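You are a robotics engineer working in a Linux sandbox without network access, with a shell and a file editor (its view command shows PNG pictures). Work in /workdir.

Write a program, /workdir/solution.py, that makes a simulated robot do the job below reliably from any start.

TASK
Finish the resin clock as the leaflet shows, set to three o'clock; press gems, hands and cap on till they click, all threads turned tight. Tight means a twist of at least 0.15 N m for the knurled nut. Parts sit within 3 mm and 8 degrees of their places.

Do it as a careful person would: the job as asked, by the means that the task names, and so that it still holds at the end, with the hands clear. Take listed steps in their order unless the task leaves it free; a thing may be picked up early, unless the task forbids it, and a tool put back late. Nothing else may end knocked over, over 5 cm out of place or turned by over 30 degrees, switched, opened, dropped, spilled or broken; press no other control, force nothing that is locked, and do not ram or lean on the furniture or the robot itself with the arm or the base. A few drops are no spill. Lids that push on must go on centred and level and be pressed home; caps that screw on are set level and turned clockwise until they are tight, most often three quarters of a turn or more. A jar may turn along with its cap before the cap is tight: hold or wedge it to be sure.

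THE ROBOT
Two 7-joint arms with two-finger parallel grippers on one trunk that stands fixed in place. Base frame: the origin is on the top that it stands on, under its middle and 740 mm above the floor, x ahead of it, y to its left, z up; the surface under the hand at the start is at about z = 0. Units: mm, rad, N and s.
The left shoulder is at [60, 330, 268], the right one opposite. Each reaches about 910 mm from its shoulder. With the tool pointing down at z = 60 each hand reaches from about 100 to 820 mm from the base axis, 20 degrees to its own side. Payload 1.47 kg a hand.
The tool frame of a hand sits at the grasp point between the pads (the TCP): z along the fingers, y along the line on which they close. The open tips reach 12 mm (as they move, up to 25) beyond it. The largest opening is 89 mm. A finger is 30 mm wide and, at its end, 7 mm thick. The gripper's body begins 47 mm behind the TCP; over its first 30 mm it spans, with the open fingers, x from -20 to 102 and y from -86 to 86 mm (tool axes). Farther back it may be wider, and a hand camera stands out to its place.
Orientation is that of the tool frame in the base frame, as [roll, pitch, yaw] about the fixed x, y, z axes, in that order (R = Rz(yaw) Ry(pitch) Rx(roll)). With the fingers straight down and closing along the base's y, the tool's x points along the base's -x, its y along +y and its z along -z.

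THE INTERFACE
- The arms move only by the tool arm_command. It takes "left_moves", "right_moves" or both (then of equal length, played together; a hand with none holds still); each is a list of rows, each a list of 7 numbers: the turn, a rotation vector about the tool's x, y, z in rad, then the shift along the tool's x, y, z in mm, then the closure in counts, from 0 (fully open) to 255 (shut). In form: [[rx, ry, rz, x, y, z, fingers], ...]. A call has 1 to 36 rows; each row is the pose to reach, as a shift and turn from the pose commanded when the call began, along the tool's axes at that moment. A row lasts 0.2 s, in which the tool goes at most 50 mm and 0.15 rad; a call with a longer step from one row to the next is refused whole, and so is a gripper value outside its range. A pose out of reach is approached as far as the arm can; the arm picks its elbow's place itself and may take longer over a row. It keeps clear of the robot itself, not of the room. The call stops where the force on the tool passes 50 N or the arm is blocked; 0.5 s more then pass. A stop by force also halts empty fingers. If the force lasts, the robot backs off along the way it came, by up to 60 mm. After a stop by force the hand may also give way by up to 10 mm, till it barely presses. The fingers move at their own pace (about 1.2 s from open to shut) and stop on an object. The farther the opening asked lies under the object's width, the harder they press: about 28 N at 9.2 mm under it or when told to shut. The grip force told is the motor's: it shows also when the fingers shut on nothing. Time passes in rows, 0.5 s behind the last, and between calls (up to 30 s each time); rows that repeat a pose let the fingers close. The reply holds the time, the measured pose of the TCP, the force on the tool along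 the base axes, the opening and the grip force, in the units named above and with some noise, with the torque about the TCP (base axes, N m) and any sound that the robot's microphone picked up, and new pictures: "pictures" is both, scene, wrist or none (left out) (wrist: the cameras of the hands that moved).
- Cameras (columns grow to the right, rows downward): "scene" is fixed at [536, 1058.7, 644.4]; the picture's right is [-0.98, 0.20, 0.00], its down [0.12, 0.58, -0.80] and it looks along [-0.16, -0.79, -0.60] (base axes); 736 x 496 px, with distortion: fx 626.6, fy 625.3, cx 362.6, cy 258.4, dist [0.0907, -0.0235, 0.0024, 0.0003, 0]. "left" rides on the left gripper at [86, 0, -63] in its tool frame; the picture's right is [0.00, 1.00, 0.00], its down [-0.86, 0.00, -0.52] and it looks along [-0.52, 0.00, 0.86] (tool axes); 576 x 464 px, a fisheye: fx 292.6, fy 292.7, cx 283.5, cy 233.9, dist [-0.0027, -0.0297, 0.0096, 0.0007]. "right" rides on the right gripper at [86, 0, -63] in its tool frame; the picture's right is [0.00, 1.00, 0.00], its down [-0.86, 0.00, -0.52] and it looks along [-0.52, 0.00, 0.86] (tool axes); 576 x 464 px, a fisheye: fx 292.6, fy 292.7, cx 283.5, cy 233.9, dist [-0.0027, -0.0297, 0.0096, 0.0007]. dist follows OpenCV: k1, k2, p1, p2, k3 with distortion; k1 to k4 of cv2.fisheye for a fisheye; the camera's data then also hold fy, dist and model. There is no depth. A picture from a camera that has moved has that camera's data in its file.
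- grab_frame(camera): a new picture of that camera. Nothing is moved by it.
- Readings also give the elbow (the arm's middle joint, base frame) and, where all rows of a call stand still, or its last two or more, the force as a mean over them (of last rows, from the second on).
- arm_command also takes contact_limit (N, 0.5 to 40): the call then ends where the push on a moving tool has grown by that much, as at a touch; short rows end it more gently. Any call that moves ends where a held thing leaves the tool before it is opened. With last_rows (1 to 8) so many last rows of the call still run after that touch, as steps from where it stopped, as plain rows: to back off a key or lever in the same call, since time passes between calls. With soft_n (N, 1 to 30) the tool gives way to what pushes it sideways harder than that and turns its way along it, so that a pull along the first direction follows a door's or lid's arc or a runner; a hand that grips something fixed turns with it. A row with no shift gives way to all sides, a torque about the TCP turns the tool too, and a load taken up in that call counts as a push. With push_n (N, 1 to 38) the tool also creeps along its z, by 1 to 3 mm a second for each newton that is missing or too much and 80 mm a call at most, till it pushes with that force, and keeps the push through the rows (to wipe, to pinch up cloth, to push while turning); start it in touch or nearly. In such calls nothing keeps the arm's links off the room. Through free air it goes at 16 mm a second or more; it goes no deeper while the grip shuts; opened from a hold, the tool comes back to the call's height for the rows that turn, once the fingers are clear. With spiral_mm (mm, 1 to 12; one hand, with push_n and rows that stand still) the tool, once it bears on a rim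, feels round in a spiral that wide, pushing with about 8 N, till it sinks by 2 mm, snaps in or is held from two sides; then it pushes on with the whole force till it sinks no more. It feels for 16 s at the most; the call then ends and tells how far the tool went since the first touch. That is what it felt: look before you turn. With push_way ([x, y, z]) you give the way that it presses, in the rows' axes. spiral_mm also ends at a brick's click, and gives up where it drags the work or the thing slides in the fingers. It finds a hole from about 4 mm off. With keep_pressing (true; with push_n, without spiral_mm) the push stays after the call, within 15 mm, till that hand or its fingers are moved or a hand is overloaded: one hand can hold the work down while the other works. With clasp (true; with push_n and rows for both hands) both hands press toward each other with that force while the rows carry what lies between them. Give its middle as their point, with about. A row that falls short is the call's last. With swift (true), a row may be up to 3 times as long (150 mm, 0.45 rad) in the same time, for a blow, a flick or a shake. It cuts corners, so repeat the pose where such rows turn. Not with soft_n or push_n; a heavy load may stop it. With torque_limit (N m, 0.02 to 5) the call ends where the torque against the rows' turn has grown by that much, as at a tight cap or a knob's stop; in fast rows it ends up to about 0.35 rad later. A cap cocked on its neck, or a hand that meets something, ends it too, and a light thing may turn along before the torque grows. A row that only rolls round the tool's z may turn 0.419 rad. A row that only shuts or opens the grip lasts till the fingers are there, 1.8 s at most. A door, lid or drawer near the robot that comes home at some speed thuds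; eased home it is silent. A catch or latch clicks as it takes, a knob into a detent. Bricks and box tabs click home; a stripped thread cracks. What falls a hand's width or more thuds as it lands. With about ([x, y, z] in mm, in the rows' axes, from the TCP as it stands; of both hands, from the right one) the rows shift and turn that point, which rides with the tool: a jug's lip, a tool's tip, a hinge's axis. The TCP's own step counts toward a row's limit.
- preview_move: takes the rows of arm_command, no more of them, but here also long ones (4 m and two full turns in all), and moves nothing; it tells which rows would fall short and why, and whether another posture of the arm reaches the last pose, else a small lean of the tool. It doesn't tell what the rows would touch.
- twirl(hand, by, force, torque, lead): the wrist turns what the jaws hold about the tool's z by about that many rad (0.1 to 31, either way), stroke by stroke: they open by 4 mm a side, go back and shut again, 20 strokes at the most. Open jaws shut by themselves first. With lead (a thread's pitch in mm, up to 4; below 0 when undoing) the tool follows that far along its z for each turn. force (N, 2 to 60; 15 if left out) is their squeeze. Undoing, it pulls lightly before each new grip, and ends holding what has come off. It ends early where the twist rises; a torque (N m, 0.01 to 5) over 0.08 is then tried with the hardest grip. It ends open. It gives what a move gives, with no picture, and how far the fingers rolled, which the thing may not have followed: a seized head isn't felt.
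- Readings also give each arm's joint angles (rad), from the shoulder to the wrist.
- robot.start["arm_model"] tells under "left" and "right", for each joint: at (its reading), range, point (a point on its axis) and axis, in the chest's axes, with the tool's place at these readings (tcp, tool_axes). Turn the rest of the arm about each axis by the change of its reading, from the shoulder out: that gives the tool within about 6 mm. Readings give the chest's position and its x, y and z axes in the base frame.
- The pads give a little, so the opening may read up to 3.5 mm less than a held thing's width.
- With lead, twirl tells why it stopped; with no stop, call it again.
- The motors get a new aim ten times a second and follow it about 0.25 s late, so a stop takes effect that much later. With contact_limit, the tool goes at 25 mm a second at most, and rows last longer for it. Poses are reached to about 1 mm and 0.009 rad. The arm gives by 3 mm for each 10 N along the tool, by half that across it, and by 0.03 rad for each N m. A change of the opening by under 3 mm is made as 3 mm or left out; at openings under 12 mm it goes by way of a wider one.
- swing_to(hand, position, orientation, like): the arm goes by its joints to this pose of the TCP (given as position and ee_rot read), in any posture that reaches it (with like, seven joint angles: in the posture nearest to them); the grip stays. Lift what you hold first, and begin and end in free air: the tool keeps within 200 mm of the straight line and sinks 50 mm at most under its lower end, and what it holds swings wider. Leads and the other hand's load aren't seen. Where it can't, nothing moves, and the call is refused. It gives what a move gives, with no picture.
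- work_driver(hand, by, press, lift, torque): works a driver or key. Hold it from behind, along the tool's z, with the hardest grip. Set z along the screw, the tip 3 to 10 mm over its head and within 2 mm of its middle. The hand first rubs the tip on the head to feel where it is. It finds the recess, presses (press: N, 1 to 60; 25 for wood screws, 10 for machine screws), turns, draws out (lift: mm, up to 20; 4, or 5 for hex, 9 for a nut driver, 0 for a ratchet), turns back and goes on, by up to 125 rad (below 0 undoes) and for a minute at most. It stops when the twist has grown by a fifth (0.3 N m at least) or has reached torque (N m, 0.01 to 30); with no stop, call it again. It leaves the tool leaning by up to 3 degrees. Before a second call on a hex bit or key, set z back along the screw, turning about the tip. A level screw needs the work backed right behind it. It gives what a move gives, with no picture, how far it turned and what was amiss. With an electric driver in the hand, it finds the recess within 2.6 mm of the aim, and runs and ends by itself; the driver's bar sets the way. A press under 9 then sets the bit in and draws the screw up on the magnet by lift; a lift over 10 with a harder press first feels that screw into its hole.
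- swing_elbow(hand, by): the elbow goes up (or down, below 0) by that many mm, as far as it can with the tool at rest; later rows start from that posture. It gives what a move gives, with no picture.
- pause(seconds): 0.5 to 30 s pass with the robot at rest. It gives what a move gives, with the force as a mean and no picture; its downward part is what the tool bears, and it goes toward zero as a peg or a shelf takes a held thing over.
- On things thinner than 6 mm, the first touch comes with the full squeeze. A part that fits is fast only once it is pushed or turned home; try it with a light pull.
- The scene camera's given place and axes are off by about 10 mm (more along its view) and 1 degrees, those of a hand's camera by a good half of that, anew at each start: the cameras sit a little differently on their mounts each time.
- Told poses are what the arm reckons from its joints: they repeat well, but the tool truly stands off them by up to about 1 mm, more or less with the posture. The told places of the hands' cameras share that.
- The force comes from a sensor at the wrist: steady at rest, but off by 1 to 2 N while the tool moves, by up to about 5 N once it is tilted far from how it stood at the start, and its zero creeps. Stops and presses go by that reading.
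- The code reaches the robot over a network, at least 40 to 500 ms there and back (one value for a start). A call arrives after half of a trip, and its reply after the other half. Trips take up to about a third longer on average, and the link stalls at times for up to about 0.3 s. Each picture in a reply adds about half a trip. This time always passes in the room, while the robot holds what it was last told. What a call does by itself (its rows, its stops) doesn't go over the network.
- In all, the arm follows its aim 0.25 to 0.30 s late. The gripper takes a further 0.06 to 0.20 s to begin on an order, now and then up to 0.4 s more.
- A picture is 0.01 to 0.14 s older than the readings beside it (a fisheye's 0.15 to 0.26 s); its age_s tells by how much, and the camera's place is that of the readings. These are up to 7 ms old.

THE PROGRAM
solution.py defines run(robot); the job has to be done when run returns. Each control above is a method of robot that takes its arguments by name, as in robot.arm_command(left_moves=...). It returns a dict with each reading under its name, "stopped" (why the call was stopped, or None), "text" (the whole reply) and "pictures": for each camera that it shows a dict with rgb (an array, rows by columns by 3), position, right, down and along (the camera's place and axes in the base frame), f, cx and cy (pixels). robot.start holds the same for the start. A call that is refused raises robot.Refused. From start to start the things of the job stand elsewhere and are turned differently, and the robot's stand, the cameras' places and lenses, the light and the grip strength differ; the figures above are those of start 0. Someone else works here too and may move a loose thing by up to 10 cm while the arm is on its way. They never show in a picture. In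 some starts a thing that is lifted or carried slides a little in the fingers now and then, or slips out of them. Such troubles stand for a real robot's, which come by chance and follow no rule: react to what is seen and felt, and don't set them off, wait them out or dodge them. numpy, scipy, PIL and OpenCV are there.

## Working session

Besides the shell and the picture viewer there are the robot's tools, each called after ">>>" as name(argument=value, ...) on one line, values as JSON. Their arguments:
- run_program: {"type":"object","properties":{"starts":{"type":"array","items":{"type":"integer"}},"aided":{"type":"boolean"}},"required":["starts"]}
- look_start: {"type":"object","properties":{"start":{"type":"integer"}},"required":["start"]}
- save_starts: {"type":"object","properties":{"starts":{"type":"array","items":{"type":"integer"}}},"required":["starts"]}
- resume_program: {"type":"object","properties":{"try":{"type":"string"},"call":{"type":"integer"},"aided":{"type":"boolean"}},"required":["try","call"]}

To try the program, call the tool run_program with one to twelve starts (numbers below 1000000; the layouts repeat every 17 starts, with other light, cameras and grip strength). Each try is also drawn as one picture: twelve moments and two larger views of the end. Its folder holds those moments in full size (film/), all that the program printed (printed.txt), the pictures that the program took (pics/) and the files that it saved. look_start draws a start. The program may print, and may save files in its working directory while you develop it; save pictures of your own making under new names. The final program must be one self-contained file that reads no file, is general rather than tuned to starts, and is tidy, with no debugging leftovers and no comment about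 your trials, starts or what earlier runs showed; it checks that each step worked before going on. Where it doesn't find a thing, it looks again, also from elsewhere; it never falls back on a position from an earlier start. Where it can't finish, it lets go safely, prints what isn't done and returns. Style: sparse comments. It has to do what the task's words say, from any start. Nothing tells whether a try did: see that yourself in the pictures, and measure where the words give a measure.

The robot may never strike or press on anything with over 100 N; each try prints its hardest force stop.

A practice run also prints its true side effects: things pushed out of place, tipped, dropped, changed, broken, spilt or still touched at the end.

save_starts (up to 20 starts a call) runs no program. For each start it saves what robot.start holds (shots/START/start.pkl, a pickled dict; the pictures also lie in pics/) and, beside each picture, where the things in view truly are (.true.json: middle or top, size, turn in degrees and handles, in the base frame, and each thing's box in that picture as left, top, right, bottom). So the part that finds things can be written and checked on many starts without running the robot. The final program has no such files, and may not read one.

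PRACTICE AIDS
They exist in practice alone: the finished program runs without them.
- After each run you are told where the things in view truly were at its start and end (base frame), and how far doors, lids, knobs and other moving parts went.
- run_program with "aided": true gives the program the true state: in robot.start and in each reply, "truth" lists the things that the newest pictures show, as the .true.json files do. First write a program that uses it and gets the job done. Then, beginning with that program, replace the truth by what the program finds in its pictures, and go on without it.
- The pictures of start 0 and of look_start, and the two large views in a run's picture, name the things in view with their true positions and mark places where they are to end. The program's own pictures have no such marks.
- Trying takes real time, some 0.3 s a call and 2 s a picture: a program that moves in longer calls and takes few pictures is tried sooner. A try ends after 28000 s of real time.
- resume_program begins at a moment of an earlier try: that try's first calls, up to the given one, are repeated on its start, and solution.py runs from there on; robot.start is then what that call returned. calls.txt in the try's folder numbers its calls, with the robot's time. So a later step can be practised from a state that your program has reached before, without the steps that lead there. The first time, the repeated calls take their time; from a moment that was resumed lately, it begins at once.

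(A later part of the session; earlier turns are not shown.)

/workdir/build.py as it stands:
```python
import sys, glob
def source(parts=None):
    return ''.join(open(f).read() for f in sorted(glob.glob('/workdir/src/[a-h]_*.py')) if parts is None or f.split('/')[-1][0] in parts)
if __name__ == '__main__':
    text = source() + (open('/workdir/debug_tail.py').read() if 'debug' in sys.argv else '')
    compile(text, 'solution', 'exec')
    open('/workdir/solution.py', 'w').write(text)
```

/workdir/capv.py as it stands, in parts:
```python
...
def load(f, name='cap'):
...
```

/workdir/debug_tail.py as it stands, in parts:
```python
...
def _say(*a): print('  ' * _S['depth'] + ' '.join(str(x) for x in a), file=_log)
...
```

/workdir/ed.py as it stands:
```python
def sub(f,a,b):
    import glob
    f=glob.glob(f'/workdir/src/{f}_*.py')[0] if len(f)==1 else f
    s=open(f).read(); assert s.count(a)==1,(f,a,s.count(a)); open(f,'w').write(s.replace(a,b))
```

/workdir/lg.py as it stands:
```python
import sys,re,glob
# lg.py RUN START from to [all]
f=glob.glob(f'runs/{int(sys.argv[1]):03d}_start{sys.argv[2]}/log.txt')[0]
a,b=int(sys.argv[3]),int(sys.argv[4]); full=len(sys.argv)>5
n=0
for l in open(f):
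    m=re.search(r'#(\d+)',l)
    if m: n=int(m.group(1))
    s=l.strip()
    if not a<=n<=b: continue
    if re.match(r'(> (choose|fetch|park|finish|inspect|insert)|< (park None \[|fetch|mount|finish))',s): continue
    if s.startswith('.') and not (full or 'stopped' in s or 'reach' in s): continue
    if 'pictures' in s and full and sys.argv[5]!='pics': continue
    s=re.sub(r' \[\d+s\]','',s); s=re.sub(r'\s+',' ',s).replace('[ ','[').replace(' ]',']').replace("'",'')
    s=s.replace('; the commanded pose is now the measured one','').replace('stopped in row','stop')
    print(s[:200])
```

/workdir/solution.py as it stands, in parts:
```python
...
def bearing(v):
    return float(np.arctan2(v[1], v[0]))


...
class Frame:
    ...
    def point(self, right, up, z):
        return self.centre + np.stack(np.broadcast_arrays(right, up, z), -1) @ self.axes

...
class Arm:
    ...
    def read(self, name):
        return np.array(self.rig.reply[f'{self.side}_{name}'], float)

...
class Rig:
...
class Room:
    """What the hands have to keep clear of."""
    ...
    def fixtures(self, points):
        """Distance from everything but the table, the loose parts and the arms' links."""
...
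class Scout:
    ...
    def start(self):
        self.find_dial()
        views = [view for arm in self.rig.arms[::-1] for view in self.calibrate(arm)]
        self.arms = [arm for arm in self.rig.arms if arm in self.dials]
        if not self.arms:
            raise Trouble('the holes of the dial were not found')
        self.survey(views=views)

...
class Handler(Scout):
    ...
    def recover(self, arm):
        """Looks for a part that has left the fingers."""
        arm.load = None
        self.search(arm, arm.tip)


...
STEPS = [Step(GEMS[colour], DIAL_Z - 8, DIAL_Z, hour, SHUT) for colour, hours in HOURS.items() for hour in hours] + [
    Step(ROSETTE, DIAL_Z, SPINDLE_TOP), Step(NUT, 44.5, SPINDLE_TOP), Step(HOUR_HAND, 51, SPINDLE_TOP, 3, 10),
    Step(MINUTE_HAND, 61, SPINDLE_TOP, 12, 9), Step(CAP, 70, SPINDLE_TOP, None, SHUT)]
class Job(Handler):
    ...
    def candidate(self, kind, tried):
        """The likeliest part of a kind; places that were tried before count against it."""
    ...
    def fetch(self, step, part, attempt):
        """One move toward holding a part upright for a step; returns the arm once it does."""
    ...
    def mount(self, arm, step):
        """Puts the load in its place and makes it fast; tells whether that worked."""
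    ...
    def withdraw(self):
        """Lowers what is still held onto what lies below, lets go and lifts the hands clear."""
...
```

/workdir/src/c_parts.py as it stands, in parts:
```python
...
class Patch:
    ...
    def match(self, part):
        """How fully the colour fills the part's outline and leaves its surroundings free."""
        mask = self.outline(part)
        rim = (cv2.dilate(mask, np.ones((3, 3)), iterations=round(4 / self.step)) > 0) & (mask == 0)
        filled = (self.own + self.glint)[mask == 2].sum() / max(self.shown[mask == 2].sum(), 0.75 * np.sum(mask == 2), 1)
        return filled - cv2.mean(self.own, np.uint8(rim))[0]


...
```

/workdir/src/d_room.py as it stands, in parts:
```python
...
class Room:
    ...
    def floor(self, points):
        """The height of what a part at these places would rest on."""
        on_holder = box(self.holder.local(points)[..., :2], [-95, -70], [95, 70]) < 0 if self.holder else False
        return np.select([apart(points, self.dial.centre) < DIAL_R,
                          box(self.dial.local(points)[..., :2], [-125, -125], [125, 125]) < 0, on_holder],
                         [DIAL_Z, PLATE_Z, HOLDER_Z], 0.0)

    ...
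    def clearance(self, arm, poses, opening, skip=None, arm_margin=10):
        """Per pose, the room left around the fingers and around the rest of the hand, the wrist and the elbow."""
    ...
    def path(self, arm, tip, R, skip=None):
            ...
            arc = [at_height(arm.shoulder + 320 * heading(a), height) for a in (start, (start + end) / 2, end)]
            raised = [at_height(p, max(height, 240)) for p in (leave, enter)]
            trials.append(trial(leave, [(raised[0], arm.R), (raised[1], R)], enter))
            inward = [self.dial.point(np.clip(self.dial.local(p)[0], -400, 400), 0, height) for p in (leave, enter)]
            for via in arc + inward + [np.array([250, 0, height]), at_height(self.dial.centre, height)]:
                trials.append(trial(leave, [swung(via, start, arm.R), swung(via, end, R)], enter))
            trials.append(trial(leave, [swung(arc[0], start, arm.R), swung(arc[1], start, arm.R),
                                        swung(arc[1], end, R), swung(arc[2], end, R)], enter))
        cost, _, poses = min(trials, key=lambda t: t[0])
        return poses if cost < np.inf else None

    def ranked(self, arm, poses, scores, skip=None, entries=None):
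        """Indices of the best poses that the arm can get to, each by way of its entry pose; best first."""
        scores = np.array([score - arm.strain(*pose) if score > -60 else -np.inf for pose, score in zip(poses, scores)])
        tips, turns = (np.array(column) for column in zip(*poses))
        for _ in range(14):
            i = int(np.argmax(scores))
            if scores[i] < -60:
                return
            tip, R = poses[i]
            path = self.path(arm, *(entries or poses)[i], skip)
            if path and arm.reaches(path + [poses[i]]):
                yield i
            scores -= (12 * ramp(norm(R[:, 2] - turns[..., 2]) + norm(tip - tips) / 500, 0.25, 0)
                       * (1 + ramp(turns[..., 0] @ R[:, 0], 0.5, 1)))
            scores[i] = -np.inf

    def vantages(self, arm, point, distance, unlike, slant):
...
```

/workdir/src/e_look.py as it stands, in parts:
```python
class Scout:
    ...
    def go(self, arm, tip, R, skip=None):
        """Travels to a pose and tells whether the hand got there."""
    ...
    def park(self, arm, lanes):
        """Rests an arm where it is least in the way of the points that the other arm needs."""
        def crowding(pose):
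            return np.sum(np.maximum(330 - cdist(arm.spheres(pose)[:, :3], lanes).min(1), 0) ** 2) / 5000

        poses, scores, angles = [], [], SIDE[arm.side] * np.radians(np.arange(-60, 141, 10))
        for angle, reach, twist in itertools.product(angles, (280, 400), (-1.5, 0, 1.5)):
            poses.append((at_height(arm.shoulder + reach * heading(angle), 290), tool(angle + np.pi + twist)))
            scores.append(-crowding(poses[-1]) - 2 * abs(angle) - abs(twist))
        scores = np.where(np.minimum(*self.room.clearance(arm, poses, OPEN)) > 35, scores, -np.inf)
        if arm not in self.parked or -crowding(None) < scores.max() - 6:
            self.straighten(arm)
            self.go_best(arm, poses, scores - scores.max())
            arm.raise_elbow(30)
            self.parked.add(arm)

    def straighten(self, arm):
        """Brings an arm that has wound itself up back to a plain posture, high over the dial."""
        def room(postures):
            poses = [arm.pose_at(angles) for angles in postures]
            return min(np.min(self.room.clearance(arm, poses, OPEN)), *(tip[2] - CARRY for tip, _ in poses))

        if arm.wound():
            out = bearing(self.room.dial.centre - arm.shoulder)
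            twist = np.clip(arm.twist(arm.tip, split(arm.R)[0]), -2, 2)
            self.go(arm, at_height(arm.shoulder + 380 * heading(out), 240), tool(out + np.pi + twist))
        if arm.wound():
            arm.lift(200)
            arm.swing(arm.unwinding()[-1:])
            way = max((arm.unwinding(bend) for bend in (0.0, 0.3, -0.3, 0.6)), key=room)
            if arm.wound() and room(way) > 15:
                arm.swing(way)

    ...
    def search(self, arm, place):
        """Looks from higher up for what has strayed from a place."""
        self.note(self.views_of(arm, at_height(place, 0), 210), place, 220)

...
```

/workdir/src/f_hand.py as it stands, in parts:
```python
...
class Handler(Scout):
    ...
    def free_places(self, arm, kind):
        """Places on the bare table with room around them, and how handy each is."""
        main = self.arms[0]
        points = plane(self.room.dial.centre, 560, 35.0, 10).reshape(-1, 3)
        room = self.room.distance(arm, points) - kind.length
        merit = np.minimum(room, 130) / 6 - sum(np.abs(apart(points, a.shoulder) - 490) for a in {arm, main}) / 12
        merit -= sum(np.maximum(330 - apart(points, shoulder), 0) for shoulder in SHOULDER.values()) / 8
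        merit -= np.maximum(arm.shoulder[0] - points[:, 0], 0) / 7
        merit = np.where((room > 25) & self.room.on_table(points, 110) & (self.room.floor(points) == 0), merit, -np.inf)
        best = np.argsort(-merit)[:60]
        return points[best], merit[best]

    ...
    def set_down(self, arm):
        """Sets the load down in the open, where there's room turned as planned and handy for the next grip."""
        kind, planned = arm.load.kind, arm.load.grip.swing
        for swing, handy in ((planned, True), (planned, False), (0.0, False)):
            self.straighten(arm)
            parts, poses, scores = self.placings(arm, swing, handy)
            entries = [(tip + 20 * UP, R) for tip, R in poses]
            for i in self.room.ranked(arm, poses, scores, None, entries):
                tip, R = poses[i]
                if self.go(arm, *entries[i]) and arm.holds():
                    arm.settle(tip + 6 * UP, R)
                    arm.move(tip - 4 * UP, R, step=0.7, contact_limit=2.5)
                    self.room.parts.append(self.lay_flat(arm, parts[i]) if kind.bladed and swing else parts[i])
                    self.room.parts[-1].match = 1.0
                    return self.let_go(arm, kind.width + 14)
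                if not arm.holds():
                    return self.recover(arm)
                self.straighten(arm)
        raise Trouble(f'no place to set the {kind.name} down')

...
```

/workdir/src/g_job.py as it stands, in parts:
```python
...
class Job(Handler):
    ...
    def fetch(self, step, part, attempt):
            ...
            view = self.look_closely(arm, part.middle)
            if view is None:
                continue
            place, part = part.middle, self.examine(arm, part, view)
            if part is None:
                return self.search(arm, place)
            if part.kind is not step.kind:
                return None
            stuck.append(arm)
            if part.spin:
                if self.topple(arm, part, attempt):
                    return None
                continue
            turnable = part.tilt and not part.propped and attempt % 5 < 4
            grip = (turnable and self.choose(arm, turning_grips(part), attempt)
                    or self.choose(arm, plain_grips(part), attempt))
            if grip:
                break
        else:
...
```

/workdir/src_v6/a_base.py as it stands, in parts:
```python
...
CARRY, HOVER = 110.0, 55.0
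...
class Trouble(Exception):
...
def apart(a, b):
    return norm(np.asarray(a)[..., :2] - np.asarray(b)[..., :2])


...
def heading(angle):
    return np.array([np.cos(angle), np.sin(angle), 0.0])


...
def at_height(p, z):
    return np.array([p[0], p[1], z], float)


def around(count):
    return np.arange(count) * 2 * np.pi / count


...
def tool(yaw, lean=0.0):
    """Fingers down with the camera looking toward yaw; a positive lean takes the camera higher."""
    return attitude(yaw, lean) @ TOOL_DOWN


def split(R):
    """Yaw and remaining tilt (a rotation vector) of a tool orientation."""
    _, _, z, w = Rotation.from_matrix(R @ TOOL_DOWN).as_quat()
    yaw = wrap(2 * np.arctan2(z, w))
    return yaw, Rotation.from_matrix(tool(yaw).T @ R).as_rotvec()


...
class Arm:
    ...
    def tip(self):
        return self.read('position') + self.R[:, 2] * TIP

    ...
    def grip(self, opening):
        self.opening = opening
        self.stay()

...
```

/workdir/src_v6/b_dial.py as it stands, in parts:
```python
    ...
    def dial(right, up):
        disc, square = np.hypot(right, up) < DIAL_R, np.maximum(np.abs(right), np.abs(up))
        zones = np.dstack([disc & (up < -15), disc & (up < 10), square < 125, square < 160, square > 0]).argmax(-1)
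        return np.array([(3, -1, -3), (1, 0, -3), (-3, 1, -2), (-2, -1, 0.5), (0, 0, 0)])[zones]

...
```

```bash
cd /workdir; python3 lg.py 61 1111 510 535 all | cut -c1-170; echo ......; python3 lg.py 61 1111 628 712 all | grep -v "^! no" | cut -c1-170 | grep -v "^\. #6[5-8]"
```

```text
. #510 1293 r {contact_limit: 8} [394.7 -694.9 26.1] F [0. 0.3 -0.6] g 30.4 q [-0.1 0.5 -0.7 2.1 0.5 0.7 -0.1] e86
. #511 1296 r {contact_limit: 5} [394.8 -694.1 10.9] F [0.2 0.3 -0.6] g 30.4 q [-0.1 0.5 -0.7 2.1 0.5 0.7 -0.1] e90
. #512 1298 r [394.9 -694.1 11.1] F [0.2 0.2 -0.5] g 17.6 q [-0.1 0.5 -0.7 2.1 0.5 0.7 -0.1] e90
. #513 1300 r [395.2 -694.4 36.] F [0.2 0.2 -0.6] g 17.6 q [-0.1 0.5 -0.7 2.1 0.5 0.7 -0.1] e83
< take True
> mount #513 r purple gem at 11
> find_hole #513 r 11
. #514 1304 r [411. -296.3 109.4] F [0. 0.3 -0.8] g 17.6
. #515 1306 r [416.8 -136.9 75.5] F [-0.1 0. -0.5] g 17.6
< find_hole [443.1 -121.9 32.]
. #517 1310 r [443.3 -122.1 54.6] F [0. 0. -0.5] g 0.0 stop 4 (right hand): the held thing left the tool
< insert False
> recover #517 r
> search #517 r [443.3 -122.1 54.6]
. #518 1313 r [443. -122.4 210.1] F [0.2 0.2 -0.6] g 88.3
. #520 1318 r [426.4 -79.2 203.] F [0.3 0.1 -0.4] g 88.3
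. #521 1320 r [419.3 -64.9 200.3] F [0.2 0. -0.6] g 88.8
< search None
< recover None
. #523 1344 r [475.6 -151.1 134.7] F [0. 0. -0.4] g 88.8
. #524 1346 r [495.2 -183. 66.8] F [-0.1 0.1 -0.6] g 88.3
> examine #525 r <purple gem [495.6 -182.3 12.5] yaw 0 tilt 0 fl 0 m 0.73 s 319 mg inf>
. #526 1352 r [495.9 -181.6 110.] F [-0.2 0.3 -0.6] g 88.8
. #527 1353 r [495.7 -182.6 67.3] F [0.4 0.2 -0.8] g 88.3
. #529 1388 r [495.2 -178.1 240.3] F [-0.4 0.2 -0.5] g 88.8
. #530 1392 r [495.1 -171.3 239.3] F [-0.3 0.2 -0.7] g 88.3
. #531 1394 r [497. -168.6 66.4] F [0.1 0.6 -0.5] g 88.8
. #533 1400 r [495.3 -182.5 110.] F [0.1 0.3 -0.9] g 88.3
. #534 1402 r [495.6 -185.3 67.8] F [0.1 0.3 -0.9] g 88.8
< examine <purple gem [495.4 -183.7 9.5] yaw 19 tilt 135 fl 0 m 0.82 s 290 mg 47>
truth [(purple gem, [494.0, -185.0, 11.0], 92.0, 135)]
< choose <grip purple gem yaw 199 lean 0.14 swing 0.79 depth 2.0 tip [506.9 -179.7 9.2] open 30>
> take #535 r <grip purple gem yaw 199 lean 0.14 swing 0.79 depth 2.0 tip [506.9 -179.7 9.2] open 30>
......
> examine #628 r <purple gem [395. -695. 9.5] yaw 135 tilt 135 fl 0 m 1.00 s 0 mg 0>
. #629 1772 r [411. -688.6 109.5] F [0. -0.2 -0.3] g 88.8
. #630 1774 r [410.3 -688.7 63.1] F [0.1 0.1 -0.5] g 88.8
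< examine <purple gem [394. -694.4 9.5] yaw 135 tilt 135 fl 0 m 0.85 s 440 mg 70>
truth [(purple gem, [395.0, -695.0, 11.0], 10.0, 135)]
< choose <grip purple gem yaw 135 lean 0.55 swing -0.79 depth 2.0 tip [397.1 -697.6 9.9] open 30>
> take #631 r <grip purple gem yaw 135 lean 0.55 swing -0.79 depth 2.0 tip [397.1 -697.6 9.9] open 30>
. #632 1780 r [388.8 -681.9 109.3] F [0.9 0.3 -0.5] g 29.6
. #633 1784 r [376.3 -677.5 57.3] F [0.7 0.9 -0.9] g 29.6 q [0.6 0.4 -1.2 2.5 1.8 0.3 -1.5] e128
. #635 1788 r {contact_limit: 8} [391.2 -691.6 23.4] F [0.8 0.5 -0.7] g 29.6 q [0.4 0.6 -1.1 2.4 2. 0.4 -1.5] e172
. #636 1791 r {contact_limit: 5} [397.2 -697.4 9.7] F [0.8 0.6 -0.8] g 29.6 q [0.4 0.7 -1.1 2.4 2. 0.4 -1.6] e184
. #637 1793 r [397.2 -697.3 9.7] F [0.7 0.6 -0.7] g 17.6 q [0.4 0.7 -1.1 2.4 2. 0.4 -1.6] e184
. #638 1795 r [397. -697.5 34.6] F [0.8 0.4 -0.8] g 17.6 q [0.4 0.6 -1.1 2.4 1.9 0.4 -1.5] e168
< take True
> set_down #638 r
. #639 1798 r [394.8 -334.2 198.9] F [0.7 0.5 -0.6] g 17.6 q [2. 1.1 -2.3 2.6 0.9 1.3 -0.9] e258
. #640 1800 r swing_elbow {by: 200} [395.2 -334.3 198.9] F [0.6 0.1 -0.9] g 17.6 q [2.7 0.7 -2.8 2.7 0.3 1. -0.4] e77
. #641 1803 r [394.9 -150.5 241.] F [0.4 0.4 -0.6] g 17.6 q [2.6 0.5 -2.3 2.2 0.4 1.3 -0.4] e131
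. #642 1807 r swing_to {position: [393.6470652058962, -151.14212965731792, 264.1391123355528], orientation: [-3.141565417212327, -0.0014777423707836856, 0.542827012675061
! swing [0.5 -0.3 0. 2.3 0. 1.2 -0.1] False
. #643 1812 r [396.3 -551.2 143.6] F [0.1 0.2 -0.6] g 17.6
. #644 1816 r [396.9 -697.8 26.2] F [0.3 0.3 -0.6] g 17.6 e75
. #645 1817 r [396. -698.4 11.8] F [0.3 0.4 -0.7] g 17.6 e76
. #646 1820 r {contact_limit: 2.5} [397. -698.3 6.4] F [0.2 0.4 -0.1] g 17.6 e76 TOUCH
. #647 1822 r [397.1 -698.3 6.4] F [0.4 0.4 -0.5] g 31.7 e77
. #648 1824 r [400.3 -704.4 35.4] F [0.5 0.4 -0.6] g 31.7 e73
< set_down None
> survey #648 False
. #649 1828 r [237.9 -518.6 229.] F [0.6 0.5 -0.6] g 88.8 e106
< survey None
<rosette [454.3 -385.1 4.] yaw 27 tilt 0 fl 0 m 0.86 s 1423 mg inf>
<hour hand [371.8 -439.9 4.5] yaw 166 tilt 0 fl 0 m 0.76 s 485 mg 530>
<minute hand [285. -369.6 4.5] yaw 222 tilt 0 fl 0 m 0.71 s 471 mg 337>
<nut [163.2 -229.3 4.5] yaw 0 tilt 0 fl 0 m 0.72 s 417 mg 527>
<purple gem [395.3 -693.8 12.5] yaw 0 tilt 0 fl 0 m 0.76 s 334 mg inf>
<green gem [504.7 102.9 12.5] yaw 0 tilt 0 fl 0 m 0.80 s 311 mg inf>
<green gem [162.2 -127.4 12.5] yaw 0 tilt 0 fl 0 m 0.81 s 296 mg inf>
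<cap [228.2 -517.8 6.] yaw 0 tilt 0 fl 0 m 0.56 s 128 mg 485>
> examine #688 r <purple gem [395.3 -693.8 12.5] yaw 0 tilt 0 fl 0 m 0.76 s 334 mg inf>
< examine <purple gem [395. -695.7 9.] yaw 124 tilt 90 fl 0 m 0.86 s 425 mg 56>
truth [(purple gem, [397.0, -698.0, 9.0], 30.0, 90)]
< choose <grip purple gem yaw 124 lean 0.93 swing -1.57 depth -0.3 tip [396.5 -698. 13.2] open 30>
> take #690 r <grip purple gem yaw 124 lean 0.93 swing -1.57 depth -0.3 tip [396.5 -698. 13.2] open 30>
. #691 1959 r [377.4 -672.2 109.5] F [0.7 0.4 -0.3] g 30.4 q [-0.6 -0.1 -0.3 2.6 -1.7 0.1 1.8]
. #692 1962 r [371.7 -661.8 46.1] F [0.7 0.3 -0.7] g 30.4 q [-0.4 0.1 -0.3 2.6 -2.8 0.5 3.] e88
. #694 1966 r {contact_limit: 8} [389.6 -688. 23.] F [0.9 0.6 -0.8] g 30.4 q [-0.5 0.3 -0.2 2.5 -2.8 0.6 3.1] e86
. #695 1969 r {contact_limit: 5} [396.9 -698.1 13.] F [0.6 0.5 -0.7] g 30.4 q [-0.6 0.3 -0.1 2.5 -2.8 0.6 3.1] e82
. #696 1971 r [397.3 -698.3 13.5] F [0.7 0.3 -0.5] g 17.9 q [-0.6 0.3 -0.1 2.5 -2.8 0.6 3.1] e82
. #697 1973 r [397.7 -699. 37.9] F [0.6 0.7 -0.9] g 17.9 q [-0.7 0.2 -0. 2.5 -2.8 0.5 3.] e72
< take True
> set_down #697 r
. #698 1976 r [395.3 -394.4 183.5] F [0.9 0.5 -1.3] g 17.9 q [-1.2 -0.4 0.7 2.4 -2.6 -0.7 2.6] e194
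. #699 1978 r swing_elbow {by: 200} [395.5 -394.6 183.4] F [0.5 0.6 -0.6] g 0.3 q [-1. -0.4 0.6 2.4 -2.7 -0.7 2.7] e182
. #700 1979 r [395.6 -386.6 184.8] F [0.4 0.4 -0.9] g 0.0 q [-1. -0.4 0.6 2.4 -2.7 -0.7 2.7] e183 heard: thud stop 1 (right hand): the held thing left the tool
. #701 1980 r [395.6 -386.2 200.4] F [0.9 0.5 -0.6] g 0.0 q [-1.1 -0.4 0.7 2.4 -2.6 -0.8 2.7] e192 heard: thud, thud
. #702 1986 r swing_to {position: [433.37671336864463, -392.5042494180967, 264.1391241960115], orientation: [-3.141384704238165, -0.0014632932523988007, -0.23783999516759
! swing [-0.2 -0.3 0. 2.3 0. 1.2 0.1] False
. #703 1990 r [400.2 -673.4 121.2] F [-0.6 0.3 -0.4] g 0.0
. #704 1992 r [396.9 -699.4 30.6] F [0.1 0.6 -0.2] g 0.0
> recover #704 r
> search #704 r [396.9 -699.4 30.6]
. #705 1997 r [397.3 -700. 208.8] F [0.3 0.6 -0.6] g 88.0
. #707 2002 r [397. -699.5 209.1] F [0.7 0.2 -0.2] g 88.0
. #708 2006 r [397. -699.3 211.] F [0.4 0.4 -0.8] g 88.0
. #709 2007 r [397.2 -699. 209.4] F [0.5 0.2 -0.6] g 88.0
< search None
< recover None
< set_down None
> survey #710 False
. #711 2012 r [236.9 -519.9 229.3] F [0.4 0.5 -0.5] g 88.0
```

```bash
cd /workdir; cat slips.py; python3 slips.py 2>&1 | tail -70 | cut -c1-170
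```

```text
import glob,re,sys
for f in sorted(sum((glob.glob(f'runs/{int(a):03d}_*/log.txt') for a in sys.argv[1:]),[])):
    L=[l.strip() for l in open(f)]; kind=None; lifts=0; out=[]; held=[]
    for i,l in enumerate(L):
        if l.startswith('> take'): kind=re.search(r'<grip (.*?) yaw',l).group(1); lifts+=1; t0=i
        if l.startswith('> recover'):
            last=[x for x in L[t0:i] if x.startswith('.')]
            z=re.search(r'\[\s*([-\d.]+)\s+([-\d.]+)\s+([-\d.]+)\s*\] F',last[-1]).group(3)
            nxt=next((x for x in L[i:] if x.startswith('truth') and kind.split()[-1] in x),'')
            tl=re.findall(r', (\d+)\)',nxt)
            out.append(f'{kind.split()[-1] if "gem" in kind else kind}@z{float(z):.0f}->{tl[:1]}')
        m=l.startswith('! held') and re.search(r"'(.*?)', array\(\[(.*?)\]\), ([-\d.]+), (\d+)",l)
        if m:
            v=[float(x) for x in m.group(2).split(',')]
            if abs(v[0])>1.6 or abs(v[1])>1.6 or int(m.group(4))>3 or not -1.5<v[2]<4: held.append((m.group(1),v,m.group(4)))
    print(f.split('/')[1],'lifts',lifts,' '.join(out).replace("'",''),held)
```

```bash
cd /workdir; cat > drops.py <<'E'
import glob,re,sys,ast
import numpy as np
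runs=[int(a) for a in sys.argv[1:]] or range(20,100)
P=re.compile(r'^\. #(\d+) (\d+) (\w) .*?\[\s*([-\d.]+)\s+([-\d.]+)\s+([-\d.]+)\s*\] F .*? g ([\d.]+)')
for f in sorted(sum((glob.glob(f'runs/{a:03d}_*/log.txt') for a in runs),[])):
    L=[l.strip() for l in open(f)]
    if any(l.startswith('=== ROUND') for l in L): continue
    lifts=0; kind=None; out=[]
    for i,l in enumerate(L):
        if l.startswith('> take'): kind=re.search(r'<grip (.*?) yaw',l).group(1); lifts+=1; t0=i
        if l.startswith('> recover'):
            rows=[(P.match(x),x) for x in L[t0:i] if P.match(x)]
            k=next((j for j,(m,x) in enumerate(rows) if 'left the tool' in x or float(m.group(7))<3),len(rows)-1)
            m=rows[k][0]; p=np.array([float(m.group(j)) for j in (4,5,6)])
            # time since grip
            g=next((j for j,(mm,x) in enumerate(rows) if 'contact_limit\': 5' in x),0)
            g=min(g+1,len(rows)-1); dt=int(m.group(2))-int(rows[g][0].group(2))
            best=None
            for x in L[i:]:
                mm=re.match(r'< examine <(.*?) \[\s*([-\d.]+)\s+([-\d.]+)\s+([-\d.]+)\s*\] yaw \d+ tilt (-?\d+)',x)
                if mm and mm.group(1)==kind:
                    d=np.hypot(float(mm.group(2))-p[0],float(mm.group(3))-p[1])
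                    tilt=int(mm.group(5))
                    if best is None or (tilt!=0 and best[1]==0) or (d<best[0] and (tilt!=0 or best[1]==0)): best=(d,tilt)
                    if tilt: break
            out.append(f'L{lifts}:{kind.split()[-1] if "gem" in kind else kind} z{p[2]:.0f} t{dt} ->'+(f'{best[0]:.0f}mm/{best[1]}' if best else 'none'))
    if out: print(f.split('/')[1],lifts,' | '.join(out))
E
python3 drops.py | cut -c1-220
```

```text
025_start12 29 L14:rosette z110 t2 ->39mm/0 | L19:cap z110 t5 ->52mm/90 | L28:cap z111 t4 ->103mm/0
025_start2 9 L3:gem z35 t2 ->37mm/180 | L6:gem z109 t5 ->407mm/90
027_start4 24 L20:cap z109 t6 ->93mm/90
027_start5 32 L10:gem z110 t9 ->224mm/90 | L12:gem z108 t8 ->80mm/53 | L21:gem z110 t4 ->11mm/90
027_start7 19 L13:rosette z63 t17 ->1mm/0
027_start8 20 L14:rosette z110 t6 ->248mm/0 | L19:cap z110 t4 ->28mm/0
029_start14 25 L6:gem z110 t3 ->23mm/90 | L9:gem z110 t6 ->20mm/90 | L16:gem z47 t14 ->1mm/180 | L25:nut z92 t9 ->none
029_start19 29 L7:gem z31 t8 ->17mm/90 | L10:gem z36 t2 ->8mm/45
030_start12 18 L6:gem z111 t4 ->3mm/0
030_start14 18 L5:gem z76 t11 ->4mm/0
030_start2 21 L15:rosette z110 t4 ->72mm/0
032_start28 22 L6:gem z110 t3 ->8mm/90
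034_start29 20 L7:gem z76 t7 ->190mm/90 | L8:gem z111 t5 ->419mm/90
034_start31 20 L19:cap z110 t6 ->6mm/0
034_start35 20 L3:gem z75 t7 ->9mm/0 | L14:rosette z109 t4 ->32mm/0
034_start40 20 L17:gem z110 t6 ->59mm/90 | L18:gem z110 t6 ->15mm/180
035_start1 6 L3:minute hand z109 t5 ->3mm/0
036_start32 19 L14:rosette z110 t6 ->39mm/0
036_start38 21 L1:gem z36 t3 ->0mm/0
036_start41 19 L14:nut z110 t4 ->30mm/0
036_start42 43 L4:gem z110 t4 ->36mm/180 | L5:gem z151 t5 ->226mm/90 | L7:gem z206 t14 ->9mm/45 | L24:minute hand z110 t6 ->40mm/0 | L26:cap z110 t6 ->91mm/90 | L39:cap z110 t13 ->75mm/90 | L43:cap z30 t4 ->none
045_start44 21 L5:gem z31 t24 ->74mm/180
045_start48 23 L12:gem z110 t7 ->27mm/90 | L14:gem z109 t13 ->29mm/180 | L19:nut z29 t4 ->0mm/0
045_start52 21 L9:gem z110 t4 ->18mm/180
056_start49 21 L12:gem z110 t4 ->116mm/90 | L14:gem z110 t8 ->85mm/90
056_start495 22 L3:gem z36 t3 ->212mm/90
056_start511 21 L1:gem z111 t7 ->0mm/0 | L15:nut z110 t11 ->130mm/90
057_start64 25 L2:gem z109 t6 ->218mm/90
057_start71 25 L1:gem z111 t5 ->243mm/180 | L13:gem z109 t7 ->18mm/135
058_start605 22 L18:nut z110 t5 ->27mm/0
061_start1100 20 L5:gem z36 t2 ->34mm/180
061_start1103 9 L6:gem z110 t3 ->64mm/180 | L9:gem z154 t14 ->noneTraceback (most recent call last):
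  File "/workdir/drops.py", line 10, in <module>
    if l.startswith('> take'): kind=re.search(r'<grip (.*?) yaw',l).group(1); lifts+=1; t0=i
                                    ^^^^^^^^^^^^^^^^^^^^^^^^^^^^^^^^^^^^^
AttributeError: 'NoneType' object has no attribute 'group'
```

```bash
cd /workdir; cat > high.py <<'E'
import glob,re,sys,collections
import numpy as np
P=re.compile(r'^\. #(\d+) (\d+) (\w) .*?\[\s*([-\d.]+)\s+([-\d.]+)\s+([-\d.]+)\s*\] F .*? g ([\d.]+)')
T=collections.Counter(); N=collections.Counter(); runs=0
for f in sorted(sum((glob.glob(f'runs/{int(a):03d}_*/log.txt') for a in sys.argv[1:]),[])):
    runs+=1; ctx=None; last=None
    for l in map(str.strip,open(f)):
        m=P.match(l)
        if l.startswith(('> set_down','> mount')): ctx=l.split()[1]; g0=None; hi=False; N[ctx]+=1
        if m:
            t,z,g=int(m.group(2)),float(m.group(6)),float(m.group(7))
            if ctx:
                g0=g0 or g
                if abs(g-g0)>3: ctx=None
                else:
                    zz=(z+last[1])/2
                    T[ctx,'<60' if zz<60 else '<90' if zz<90 else '<125' if zz<125 else '<180' if zz<180 else 'high']+=t-last[0]
                    if z>150 and not hi: hi=True; N[ctx,'high']+=1
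                    if 'swing_to' in l and hi!=2: hi=2; N[ctx,'swing']+=1
            last=(t,z)
print(runs,dict(N)); print(sorted(T.items()))
E
python3 high.py 57 58 61; cat exp_flip.py; cat rounds.py | head -20
```

```text
32 {'mount': 532, ('mount', 'high'): 26, 'set_down': 100, ('set_down', 'high'): 39, ('set_down', 'swing'): 19, ('mount', 'swing'): 7}
[(('mount', '<125'), 1665), (('mount', '<180'), 133), (('mount', '<60'), 3549), (('mount', '<90'), 4051), (('mount', 'high'), 192), (('set_down', '<125'), 371), (('set_down', '<180'), 107), (('set_down', '<60'), 474), (('set_down', '<90'), 472), (('set_down', 'high'), 612)]

def _until(job, step):
    tried = []; job.failures.clear()
    for attempt in range(10):
        part = job.candidate(step.kind, tried); tried.append(part.middle)
        arm = job.fetch(step, part, attempt)
        if arm: return arm
def _run(robot):
    job = Job(Rig(robot)); job.start(); rng = np.random.default_rng(int(robot.start['left_position'][0]))
    for _ in range(3):
        if job.mount(_until(job, STEPS[12]), STEPS[12]): break
    job.room.mounted.append(STEPS[12].part(job.room.dial))
    step = STEPS[13]
    for k in range(8):
        arm = _until(job, step)
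        tilt = [x['tilt'] for x in _S['truth'] if 'nut' in x['name']]
        _say('=== ROUND', k, tilt)
        if tilt and tilt[0] > 150: break
        places, _ = job.free_places(arm, step.kind)
        out = bearing(places[0] - arm.shoulder); way = heading(out + rng.choice([0, np.pi]))
        job.go(arm, at_height(places[0] - 30 * way, 110), tool(out + np.pi, -0.8))
        arm.opening = 45
        arm.move(arm.tip + 60 * way, arm.R, step=10)
        arm.load = None; job.recover(arm)
    print('flipped after', k, tilt)
    for k in range(4):
        if job.mount(arm, step): print('mounted at', k); break
        arm = _until(job, step)
    job.withdraw()
import sys, glob, re
for f in sorted(glob.glob(f'runs/{int(sys.argv[1]):03d}_*/log.txt')):
    print(f.split('/')[1]); cur = None
    for i, l in enumerate(open(f), 1):
        s = l.strip()
        if s.startswith('=== ROUND'): print(f'\n  L{i}', s[10:], end=': ')
        elif s.startswith('after'): print('\n     drop ->', s[s.index('(['):][:90], end='')
        elif s.startswith('< examine'):
            m = re.search(r'<(\w+)[^\[]*\[.*tilt (\S+) fl (\d+) m (\S+)', s[9:])
            print(f'{m[1][:3]}/t{m[2]}/f{m[3]}/{m[4][1:]}' if m else 'none', end=' ')
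        elif s.startswith(('< drag', '< topple', '< take ')): print(s.split()[1][:2].upper() + '+-'[s.split()[2] != 'True'], end=' ')
        elif s.startswith('> survey'): print('SV', end=' ')
    print()
```

```bash
cd /workdir; cat > high2.py <<'E'
import glob,re,sys,collections
P=re.compile(r'^\. #(\d+) (\d+) (\w) .*?\[\s*([-\d.]+)\s+([-\d.]+)\s+([-\d.]+)\s*\] F .*? g ([\d.]+)(?: q \[(.*?)\])?(?: e(\d+))?')
for f in sorted(sum((glob.glob(f'runs/{int(a):03d}_*/log.txt') for a in sys.argv[1:]),[])):
    ctx=None; last=None
    for l in map(str.strip,open(f)):
        m=P.match(l)
        if l.startswith('> take'): grip=re.search(r'<grip (.*?) yaw (\d+) lean (\S+) swing (\S+)',l).groups()
        if l.startswith(('> set_down','> mount')): ctx=l.split()[1]; g0=None; hi=False; first=last
        if m:
            z,g=float(m.group(6)),float(m.group(7))
            if ctx:
                g0=g0 or g
                if abs(g-g0)>3:
                    if hi: print(f.split('/')[1][-4:],ctx[:3],first.group(1),first.group(3),grip[0][-3:],grip[2],grip[3],f'({float(first.group(4)):.0f},{float(first.group(5)):.0f})',' '.join((first.group(8) or '').split()[2:6]),'e',first.group(9),'SWING'*(hi==2))
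                    ctx=None
                else:
                    if z>150 and not hi: hi=True
                    if 'swing_to' in l: hi=2
            last=m
E
python3 high2.py 57 58 61 | sort -k2,2 -s
```

```text
t556 mou 308 r gem 0.00 0.00 (186,82) 1. 2.4 -0.4 0.7 e 78 
rt64 mou 114 l gem 0.00 0.00 (602,549)  e None 
rt64 mou 608 l tte 0.00 0.00 (165,12) 1.4 2.7 0.6 0.6 e 87 
rt65 mou 291 r gem 0.00 0.00 (147,-18) 1.1 2.7 0.5 0.6 e 75 
rt65 mou 590 r and 0.00 0.00 (182,-578) -1. 2.9 -0.7 0.6 e 110 
rt68 mou 376 l gem 0.00 0.00 (626,210) 2.6 1.7 0.4 0.9 e 68 SWING
rt71 mou 90 r gem 0.00 0.00 (286,266)  e None 
rt73 mou 297 r gem 0.00 0.00 (512,-79) 1. 2. -0.8 0.9 e 152 SWING
rt73 mou 508 r gem 0.00 0.00 (162,44) 1.7 2.5 0.6 0.6 e 96 
rt75 mou 347 l gem 0.00 0.00 (693,348) 2.5 1.4 0.5 1. e 84 SWING
t600 mou 535 r gem 0.00 0.00 (161,44) 1.8 2.5 0.5 0.6 e 80 
t601 mou 343 r gem 0.00 0.00 (165,37) 1.2 2.6 -0.2 0.6 e None 
t605 mou 403 r gem 0.00 0.00 (395,65)  e None 
t605 mou 665 r nut 0.00 0.00 (608,-469) -0.7 1.8 0.6 0.9 e 104 
rt65 mou 203 r gem 0.00 0.00 (530,125) 1. 1.3 -0.9 1.2 e 134 SWING
rt65 mou 320 r gem 0.00 0.00 (146,-18) 1. 2.8 0.4 0.6 e 65 
1102 mou 303 r gem 0.00 0.00 (147,-19) 1.2 2.7 0.5 0.6 e 89 
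1103 mou 232 l gem 0.00 0.00 (452,611) -0.8 2.2 0.4 0.7 e 79 
1104 mou 525 r tte 0.00 0.00 (394,-487) -2. 2.6 -0.1 0.5 e None SWING
1106 mou 171 l gem 0.00 0.00 (109,-108) 2. 2.3 0.6 0.7 e 116 
1106 mou 361 l gem 0.00 0.00 (66,-163) 1. 2.1 -0.7 0.8 e 133 SWING
1106 mou 517 r gem 0.00 0.00 (304,-76) 1.3 2.7 0.4 0.6 e None 
1107 mou 208 r gem 0.00 0.00 (179,7) 1.5 2.6 0.6 0.6 e 93 
1107 mou 749 r nut 0.68 -1.07 (221,-795)  e None 
rt64 set 344 l gem 0.55 -0.93 (626,279) -0. 2.2 -1.2 0.3 e None 
rt64 set 417 l gem -0.52 1.57 (453,503) 0.1 2.6 1.7 0.2 e None 
rt67 set 512 r gem 0.93 -1.57 (117,-765) -1.9 2.6 -2.7 0.3 e 351 SWING
rt68 set 506 l gem 0.93 -1.57 (453,612) 2. 2.7 -0.3 -1.2 e 264 SWING
rt71 set 262 r gem 0.14 0.79 (424,-663) 0.8 1.4 2.3 -1.2 e 184 SWING
rt71 set 548 r gem -0.52 1.57 (326,-696) 0. 2.5 1.6 0.2 e None 
rt73 set 215 r gem 0.30 -0.89 (402,204) 2.5 1.5 0.2 0.9 e 77 SWING
rt73 set 242 r gem 1.05 -1.57 (398,-697) -0.6 2.6 2.5 0.9 e 61 
t601 set 279 r gem 0.93 -1.57 (362,-695) -1.9 2.5 -2.7 0.3 e 343 SWING
t601 set 491 r gem -0.52 1.57 (452,80) 0.3 2.1 -1.2 0.5 e None 
t601 set 594 r gem 1.05 -1.57 (507,106) 0.3 2.1 2.3 0.5 e None 
t601 set 615 r gem 1.05 -1.57 (390,-704) -0. 2.6 -2.8 0.7 e 83 SWING
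t605 set 256 r gem 0.00 0.00 (378,-602) 0.7 1.8 2.6 -0.9 e 153 SWING
t605 set 287 r gem 0.93 -1.57 (410,-676) 0.3 2.6 0.8 -1.1 e 66 SWING
rt64 set 356 l gem -0.52 1.57 (452,507) 0.1 2.6 1.7 0.2 e None 
1100 set 292 r gem -0.52 1.57 (291,19) 0.2 2.6 1.5 0.3 e None 
1100 set 316 r gem -0.52 1.57 (444,-533) -0.3 2.6 1.6 0.2 e None 
1101 set 248 l gem 0.93 -1.57 (454,647) -1.9 2.5 -2.9 0.5 e 274 SWING
1101 set 398 l gem -0.52 1.57 (452,511) -1.8 2.7 0.8 -0.1 e 93 
1102 set 441 r gem -0.52 1.57 (506,-119) 0.4 2.3 -1.2 0.5 e None 
1102 set 468 r gem 0.00 0.00 (221,-723) 0.6 1.8 2.7 -0.8 e 148 SWING
1103 set 204 l gem -0.52 1.57 (418,573) -0. 2.6 -1.5 0.2 e None 
1103 set 300 l gem -0.52 1.57 (418,571) -0.4 2.6 -1.6 0.2 e None 
1105 set 533 l gem 0.93 -1.57 (453,613) -0.4 2.6 3. 0.5 e 94 SWING
1107 set 268 r gem 0.93 -1.57 (293,-760) -0. 2.5 -2.9 0.5 e 82 SWING
1107 set 336 r gem -0.52 1.57 (504,-71) 0.8 2.3 -1.5 0.5 e 89 
1107 set 364 r gem 0.00 0.00 (221,-722) 0.6 1.8 2.7 -0.8 e 147 SWING
1107 set 398 r gem 1.05 -1.57 (216,-798) -2.7 2.6 0.6 -1.3 e 97 SWING
1107 set 768 r nut 0.68 -1.07 (292,-672) -1.8 2.9 0.4 -0.5 e 178 Traceback (most recent call last):
  File "/workdir/high2.py", line 7, in <module>
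    if l.startswith('> take'): grip=re.search(r'<grip (.*?) yaw (\d+) lean (\S+) swing (\S+)',l).groups()
                                    ^^^^^^^^^^^^^^^^^^^^^^^^^^^^^^^^^^^^^^^^^^^^^^^^^^^^^^^^^^^^^^^^^^^
AttributeError: 'NoneType' object has no attribute 'groups'
```

```bash
cd /workdir; cp -r src src_v7; python3 - <<'E'
from ed import sub
sub('d', """        cost, _, poses = min(trials, key=lambda t: t[0])
        return poses if cost < np.inf else None
""", """        cost, _, poses = min(trials, key=lambda t: t[0])
        if cost == np.inf:
            return None
        return self.kept_low(arm, poses) if arm.load and not arm.load.kind.bladed else poses

    def kept_low(self, arm, poses):
        \"\"\"The poses of a path as low as there's room for, so that a load that can roll hasn't far to fall.\"\"\"
        def at(heights):
            return [(at_height(tip, z), R) for (tip, R), z in zip(poses, heights)]

        tips, rows = np.array([tip for tip, _ in poses]), np.arange(len(poses))
        ground = self.floor(tips[:, None] + [45 * heading(angle) for angle in around(8)]).max(1)
        needed = tips[:, 2]
        for rise in (90, 75, 60, 45):
            room = np.minimum(*self.clearance(arm, at(ground + rise), arm.gap))
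            needed = np.where(room > 20, ground + rise, needed)
        needed = ndimage.maximum_filter1d(np.r_[arm.tip[2], needed[:-1], tips[-1, 2]], 3)[1:]
        return at(np.minimum((needed - 18 * np.abs(rows - rows[:, None])).max(1), tips[:, 2]))
""")
sub('e', """        \"\"\"Brings an arm that has wound itself up back to a plain posture, high over the dial.\"\"\"""",
 """        \"\"\"Brings an arm that has wound itself up back to a plain posture over the dial.\"\"\"""")
sub('e', """            self.go(arm, at_height(arm.shoulder + 380 * heading(out), 240), tool(out + np.pi + twist))
""", """            height = CARRY if arm.load else 240
            self.go(arm, at_height(arm.shoulder + 380 * heading(out), height), tool(out + np.pi + twist))
""")
sub('f', """        for swing, handy in ((planned, True), (planned, False), (0.0, False)):
            self.straighten(arm)
            parts""", """        for swing, handy in ((planned, True), (planned, True), (planned, False), (0.0, False)):
            parts""")
sub('f', """                self.straighten(arm)
        raise Trouble(f'no place""", """                self.straighten(arm)
            self.straighten(arm)
        raise Trouble(f'no place""")
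sub('f', """        merit -= np.maximum(arm.shoulder[0] - points[:, 0], 0) / 7
""", """        merit -= np.maximum(arm.shoulder[0] - points[:, 0], 0) / 7 + apart(points, arm.tip) / 50
""")
sub('g', """            stuck.append(arm)
""", """            stuck.append(arm)
            self.straighten(arm)
""")
E
cat exp_drop2.py; cat exp_edge.py
```

```text
def _until(job, step):
    tried = []; job.failures.clear()
    for attempt in range(12):
        part = job.candidate(step.kind, tried); tried.append(part.middle)
        arm = job.fetch(step, part, attempt)
        if arm:
            _S['tally'].append(f'{step.kind.name[:3]}{attempt + 1}'); return arm
    _S['tally'].append(f'{step.kind.name[:3]}FAIL')
def _run(robot):
    job = Job(Rig(robot)); job.start(); rng = np.random.default_rng(int(robot.start['left_position'][0])); _S['tally'] = []
    try:
      for step, rounds in ((STEPS[16], 6), (STEPS[13], 2), (STEPS[12], 2)):
        for k in range(rounds + 1):
            _say('=== ROUND', step.name, k)
            arm = _until(job, step)
            if not arm: break
            if k == rounds: job.set_down(arm); break
            places, _ = job.free_places(arm, step.kind)
            out = bearing(places[0] - arm.shoulder); way = heading(rng.random() * 6.28)
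            job.go(arm, at_height(places[0] - 40 * way, 110), tool(out + np.pi + rng.uniform(-1, 1)) @ turn([rng.uniform(-.3, .3) * (k % 2), 0, 0]))
            arm.opening = 45
            arm.move(arm.tip + 80 * way, arm.R, step=rng.choice([10, 20, 30]))
            arm.load = None; job.recover(arm)
            _say('   after', [(x['name'], x['centre'], x['yaw'], x['tilt']) for x in _S['truth'] if step.kind.name in x['name']])
    finally: print('TALLY', *_S['tally'])
    job.withdraw()

def _truth(name):
    return [(x['centre'], x['yaw'], x['tilt']) for x in _S['truth'] if name in x['name']]
def _until(job, step):
    tried = []; job.failures.clear(); n0 = len(_S.get('events', []))
    for attempt in range(12):
        part = job.candidate(step.kind, tried); tried.append(part.middle)
        arm = job.fetch(step, part, attempt)
        if arm:
            _S['tally'].append(f'{attempt + 1}' + 'D' * _S.get('events', [])[n0:].count('drag+') + 'S' * _S.get('events', [])[n0:].count('survey')); return arm
    _S['tally'].append('FAIL')
def _run(robot):
    job = Job(Rig(robot)); job.start(); rng = np.random.default_rng(int(1000 * robot.start['left_joint angles'][0] ** 2 + robot.start['pictures']['left']['rgb'].sum())); _S['tally'] = []
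    room = job.room
    for step, rounds in _PLAN:
      _S['tally'].append('| ' + step.kind.name[:3])
      try:
        for k in range(rounds + 1):
            _say('=== ROUND', step.name, k)
            arm = _until(job, step)
            if not arm: break
            if k == rounds: arm.load.grip.swing = 0; job.set_down(arm); break
            for _ in range(60):
                u = rng.random(); side = rng.integers(4); along = rng.uniform(-1, 1); off = rng.uniform(-4, 14) + step.kind.bladed * rng.uniform(-15, 25)
                if u < 0.65: f, (a, b) = room.dial, (125, 125)
                elif u < 0.85: f, (a, b) = room.holder, (95, 70)
                if u < 0.85: p = f.point(*[(a + off, along * b), (-a - off, along * b), (along * a, b + off), (along * a, -b - off)][side], 0)
                else: p = room.dial.centre + (118 + off) * heading(room.dial.yaw + np.pi / 4 + side * np.pi / 2 + 0.2 * along)
                p = at_height(p, rng.choice([45, 70, 110])); R = tool(bearing(p - arm.shoulder) + np.pi + rng.uniform(-2, 2))
                if 260 < apart(p, arm.shoulder) < 640 and np.min(room.clearance(arm, [(p, R)], 55)) > 8 and job.go(arm, p, R): break
            arm.grip(step.kind.width + 14); arm.load = None; job.recover(arm)
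            t = min(_truth(step.kind.name) or [([0, 0, 0], 0, '?')], key=lambda t: apart(t[0], p))
            _say('   after', p, t, room.dial.local(np.array(t[0]))); _S['tally'].append(f'(z{t[0][2]:.0f}t{t[2]})')
      except Trouble as e:
        _S['tally'].append('TROUBLE ' + str(e)); job.withdraw()
    print('TALLY', *_S['tally'])
    job.withdraw()
_PLAN = ((STEPS[12], 3), (STEPS[14], 3), (STEPS[15], 3), (STEPS[13], 2), (STEPS[16], 1))
```

```bash
cd /workdir; cat >> debug_tail.py <<'E'
_rinit = Room.__init__
def _ri(self, *a):
    _rinit(self, *a); _S['room'] = self
Room.__init__ = _ri
_logged0 = Rig.call
def _watch(self, name, **a):
    r = _logged0(self, name, **a)
    for arm in self.arms:
        if 'room' in _S and (arm.side + '_moves' in a or a.get('hand') == arm.side):
            room = float(_S['room'].fixtures(arm.read('elbow')[None] + 0.0)[0]) - 62; room = min(room, arm.read('elbow')[2] - 62)
            if room < 25: _say('! elbow room', round(room), arm.read('elbow')); _S.setdefault('events', []).append(f'elbow{room:.0f}')
            if arm.load and arm.tip[2] > 135 and _S.get('high') is not arm.load: _S['high'] = arm.load; _S.setdefault('events', []).append('HIGH')
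    return r
Rig.call = _watch
E
cat > exp_tip.py <<'E'

def _until(job, step):
    tried = []; job.failures.clear()
    for attempt in range(8):
        part = job.candidate(step.kind, tried); tried.append(part.middle)
        arm = job.fetch(step, part, attempt)
        if arm:
            _S['tally'].append(f'{attempt + 1}'); return arm
    _S['tally'].append('FAIL')
def _run(robot):
    job = Job(Rig(robot)); job.start(); rng = np.random.default_rng(int(robot.start['pictures']['left']['rgb'].sum())); _S['tally'] = []
    step = STEPS[int(rng.choice([0, 4, 6]))]; room = job.room
    try:
        for k in range(7):
            _say('=== ROUND', step.name, k)
            arm = _until(job, step)
            if not arm or k == 6: break
            for _ in range(60):
                p = room.dial.point(rng.uniform(-400, 400), rng.uniform(-280, 80), 60)
                R = tool(bearing(p - arm.shoulder) + np.pi + rng.uniform(-2, 2), rng.uniform(-.45, .45))
                if 260 < apart(p, arm.shoulder) < 620 and np.min(room.clearance(arm, [(p, R)], 55)) > 25 and job.go(arm, p, R): break
            arm.grip(step.kind.width + 14); arm.load = None; job.recover(arm)
            near = [q for q in room.parts if q.kind is step.kind]
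            if near:
                best = min(near, key=lambda q: apart(q.middle, p))
                for q in near: q.match = 2.0 if q is best else min(q.match, 0.3)
            _S['tally'].append('|')
        if arm: job.mount(arm, step)
    finally: print('TALLY', step.name, *_S['tally'])
    job.withdraw()
E
python3 build.py debug; cat exp_tip.py >> solution.py
```

```text
(no output)
```

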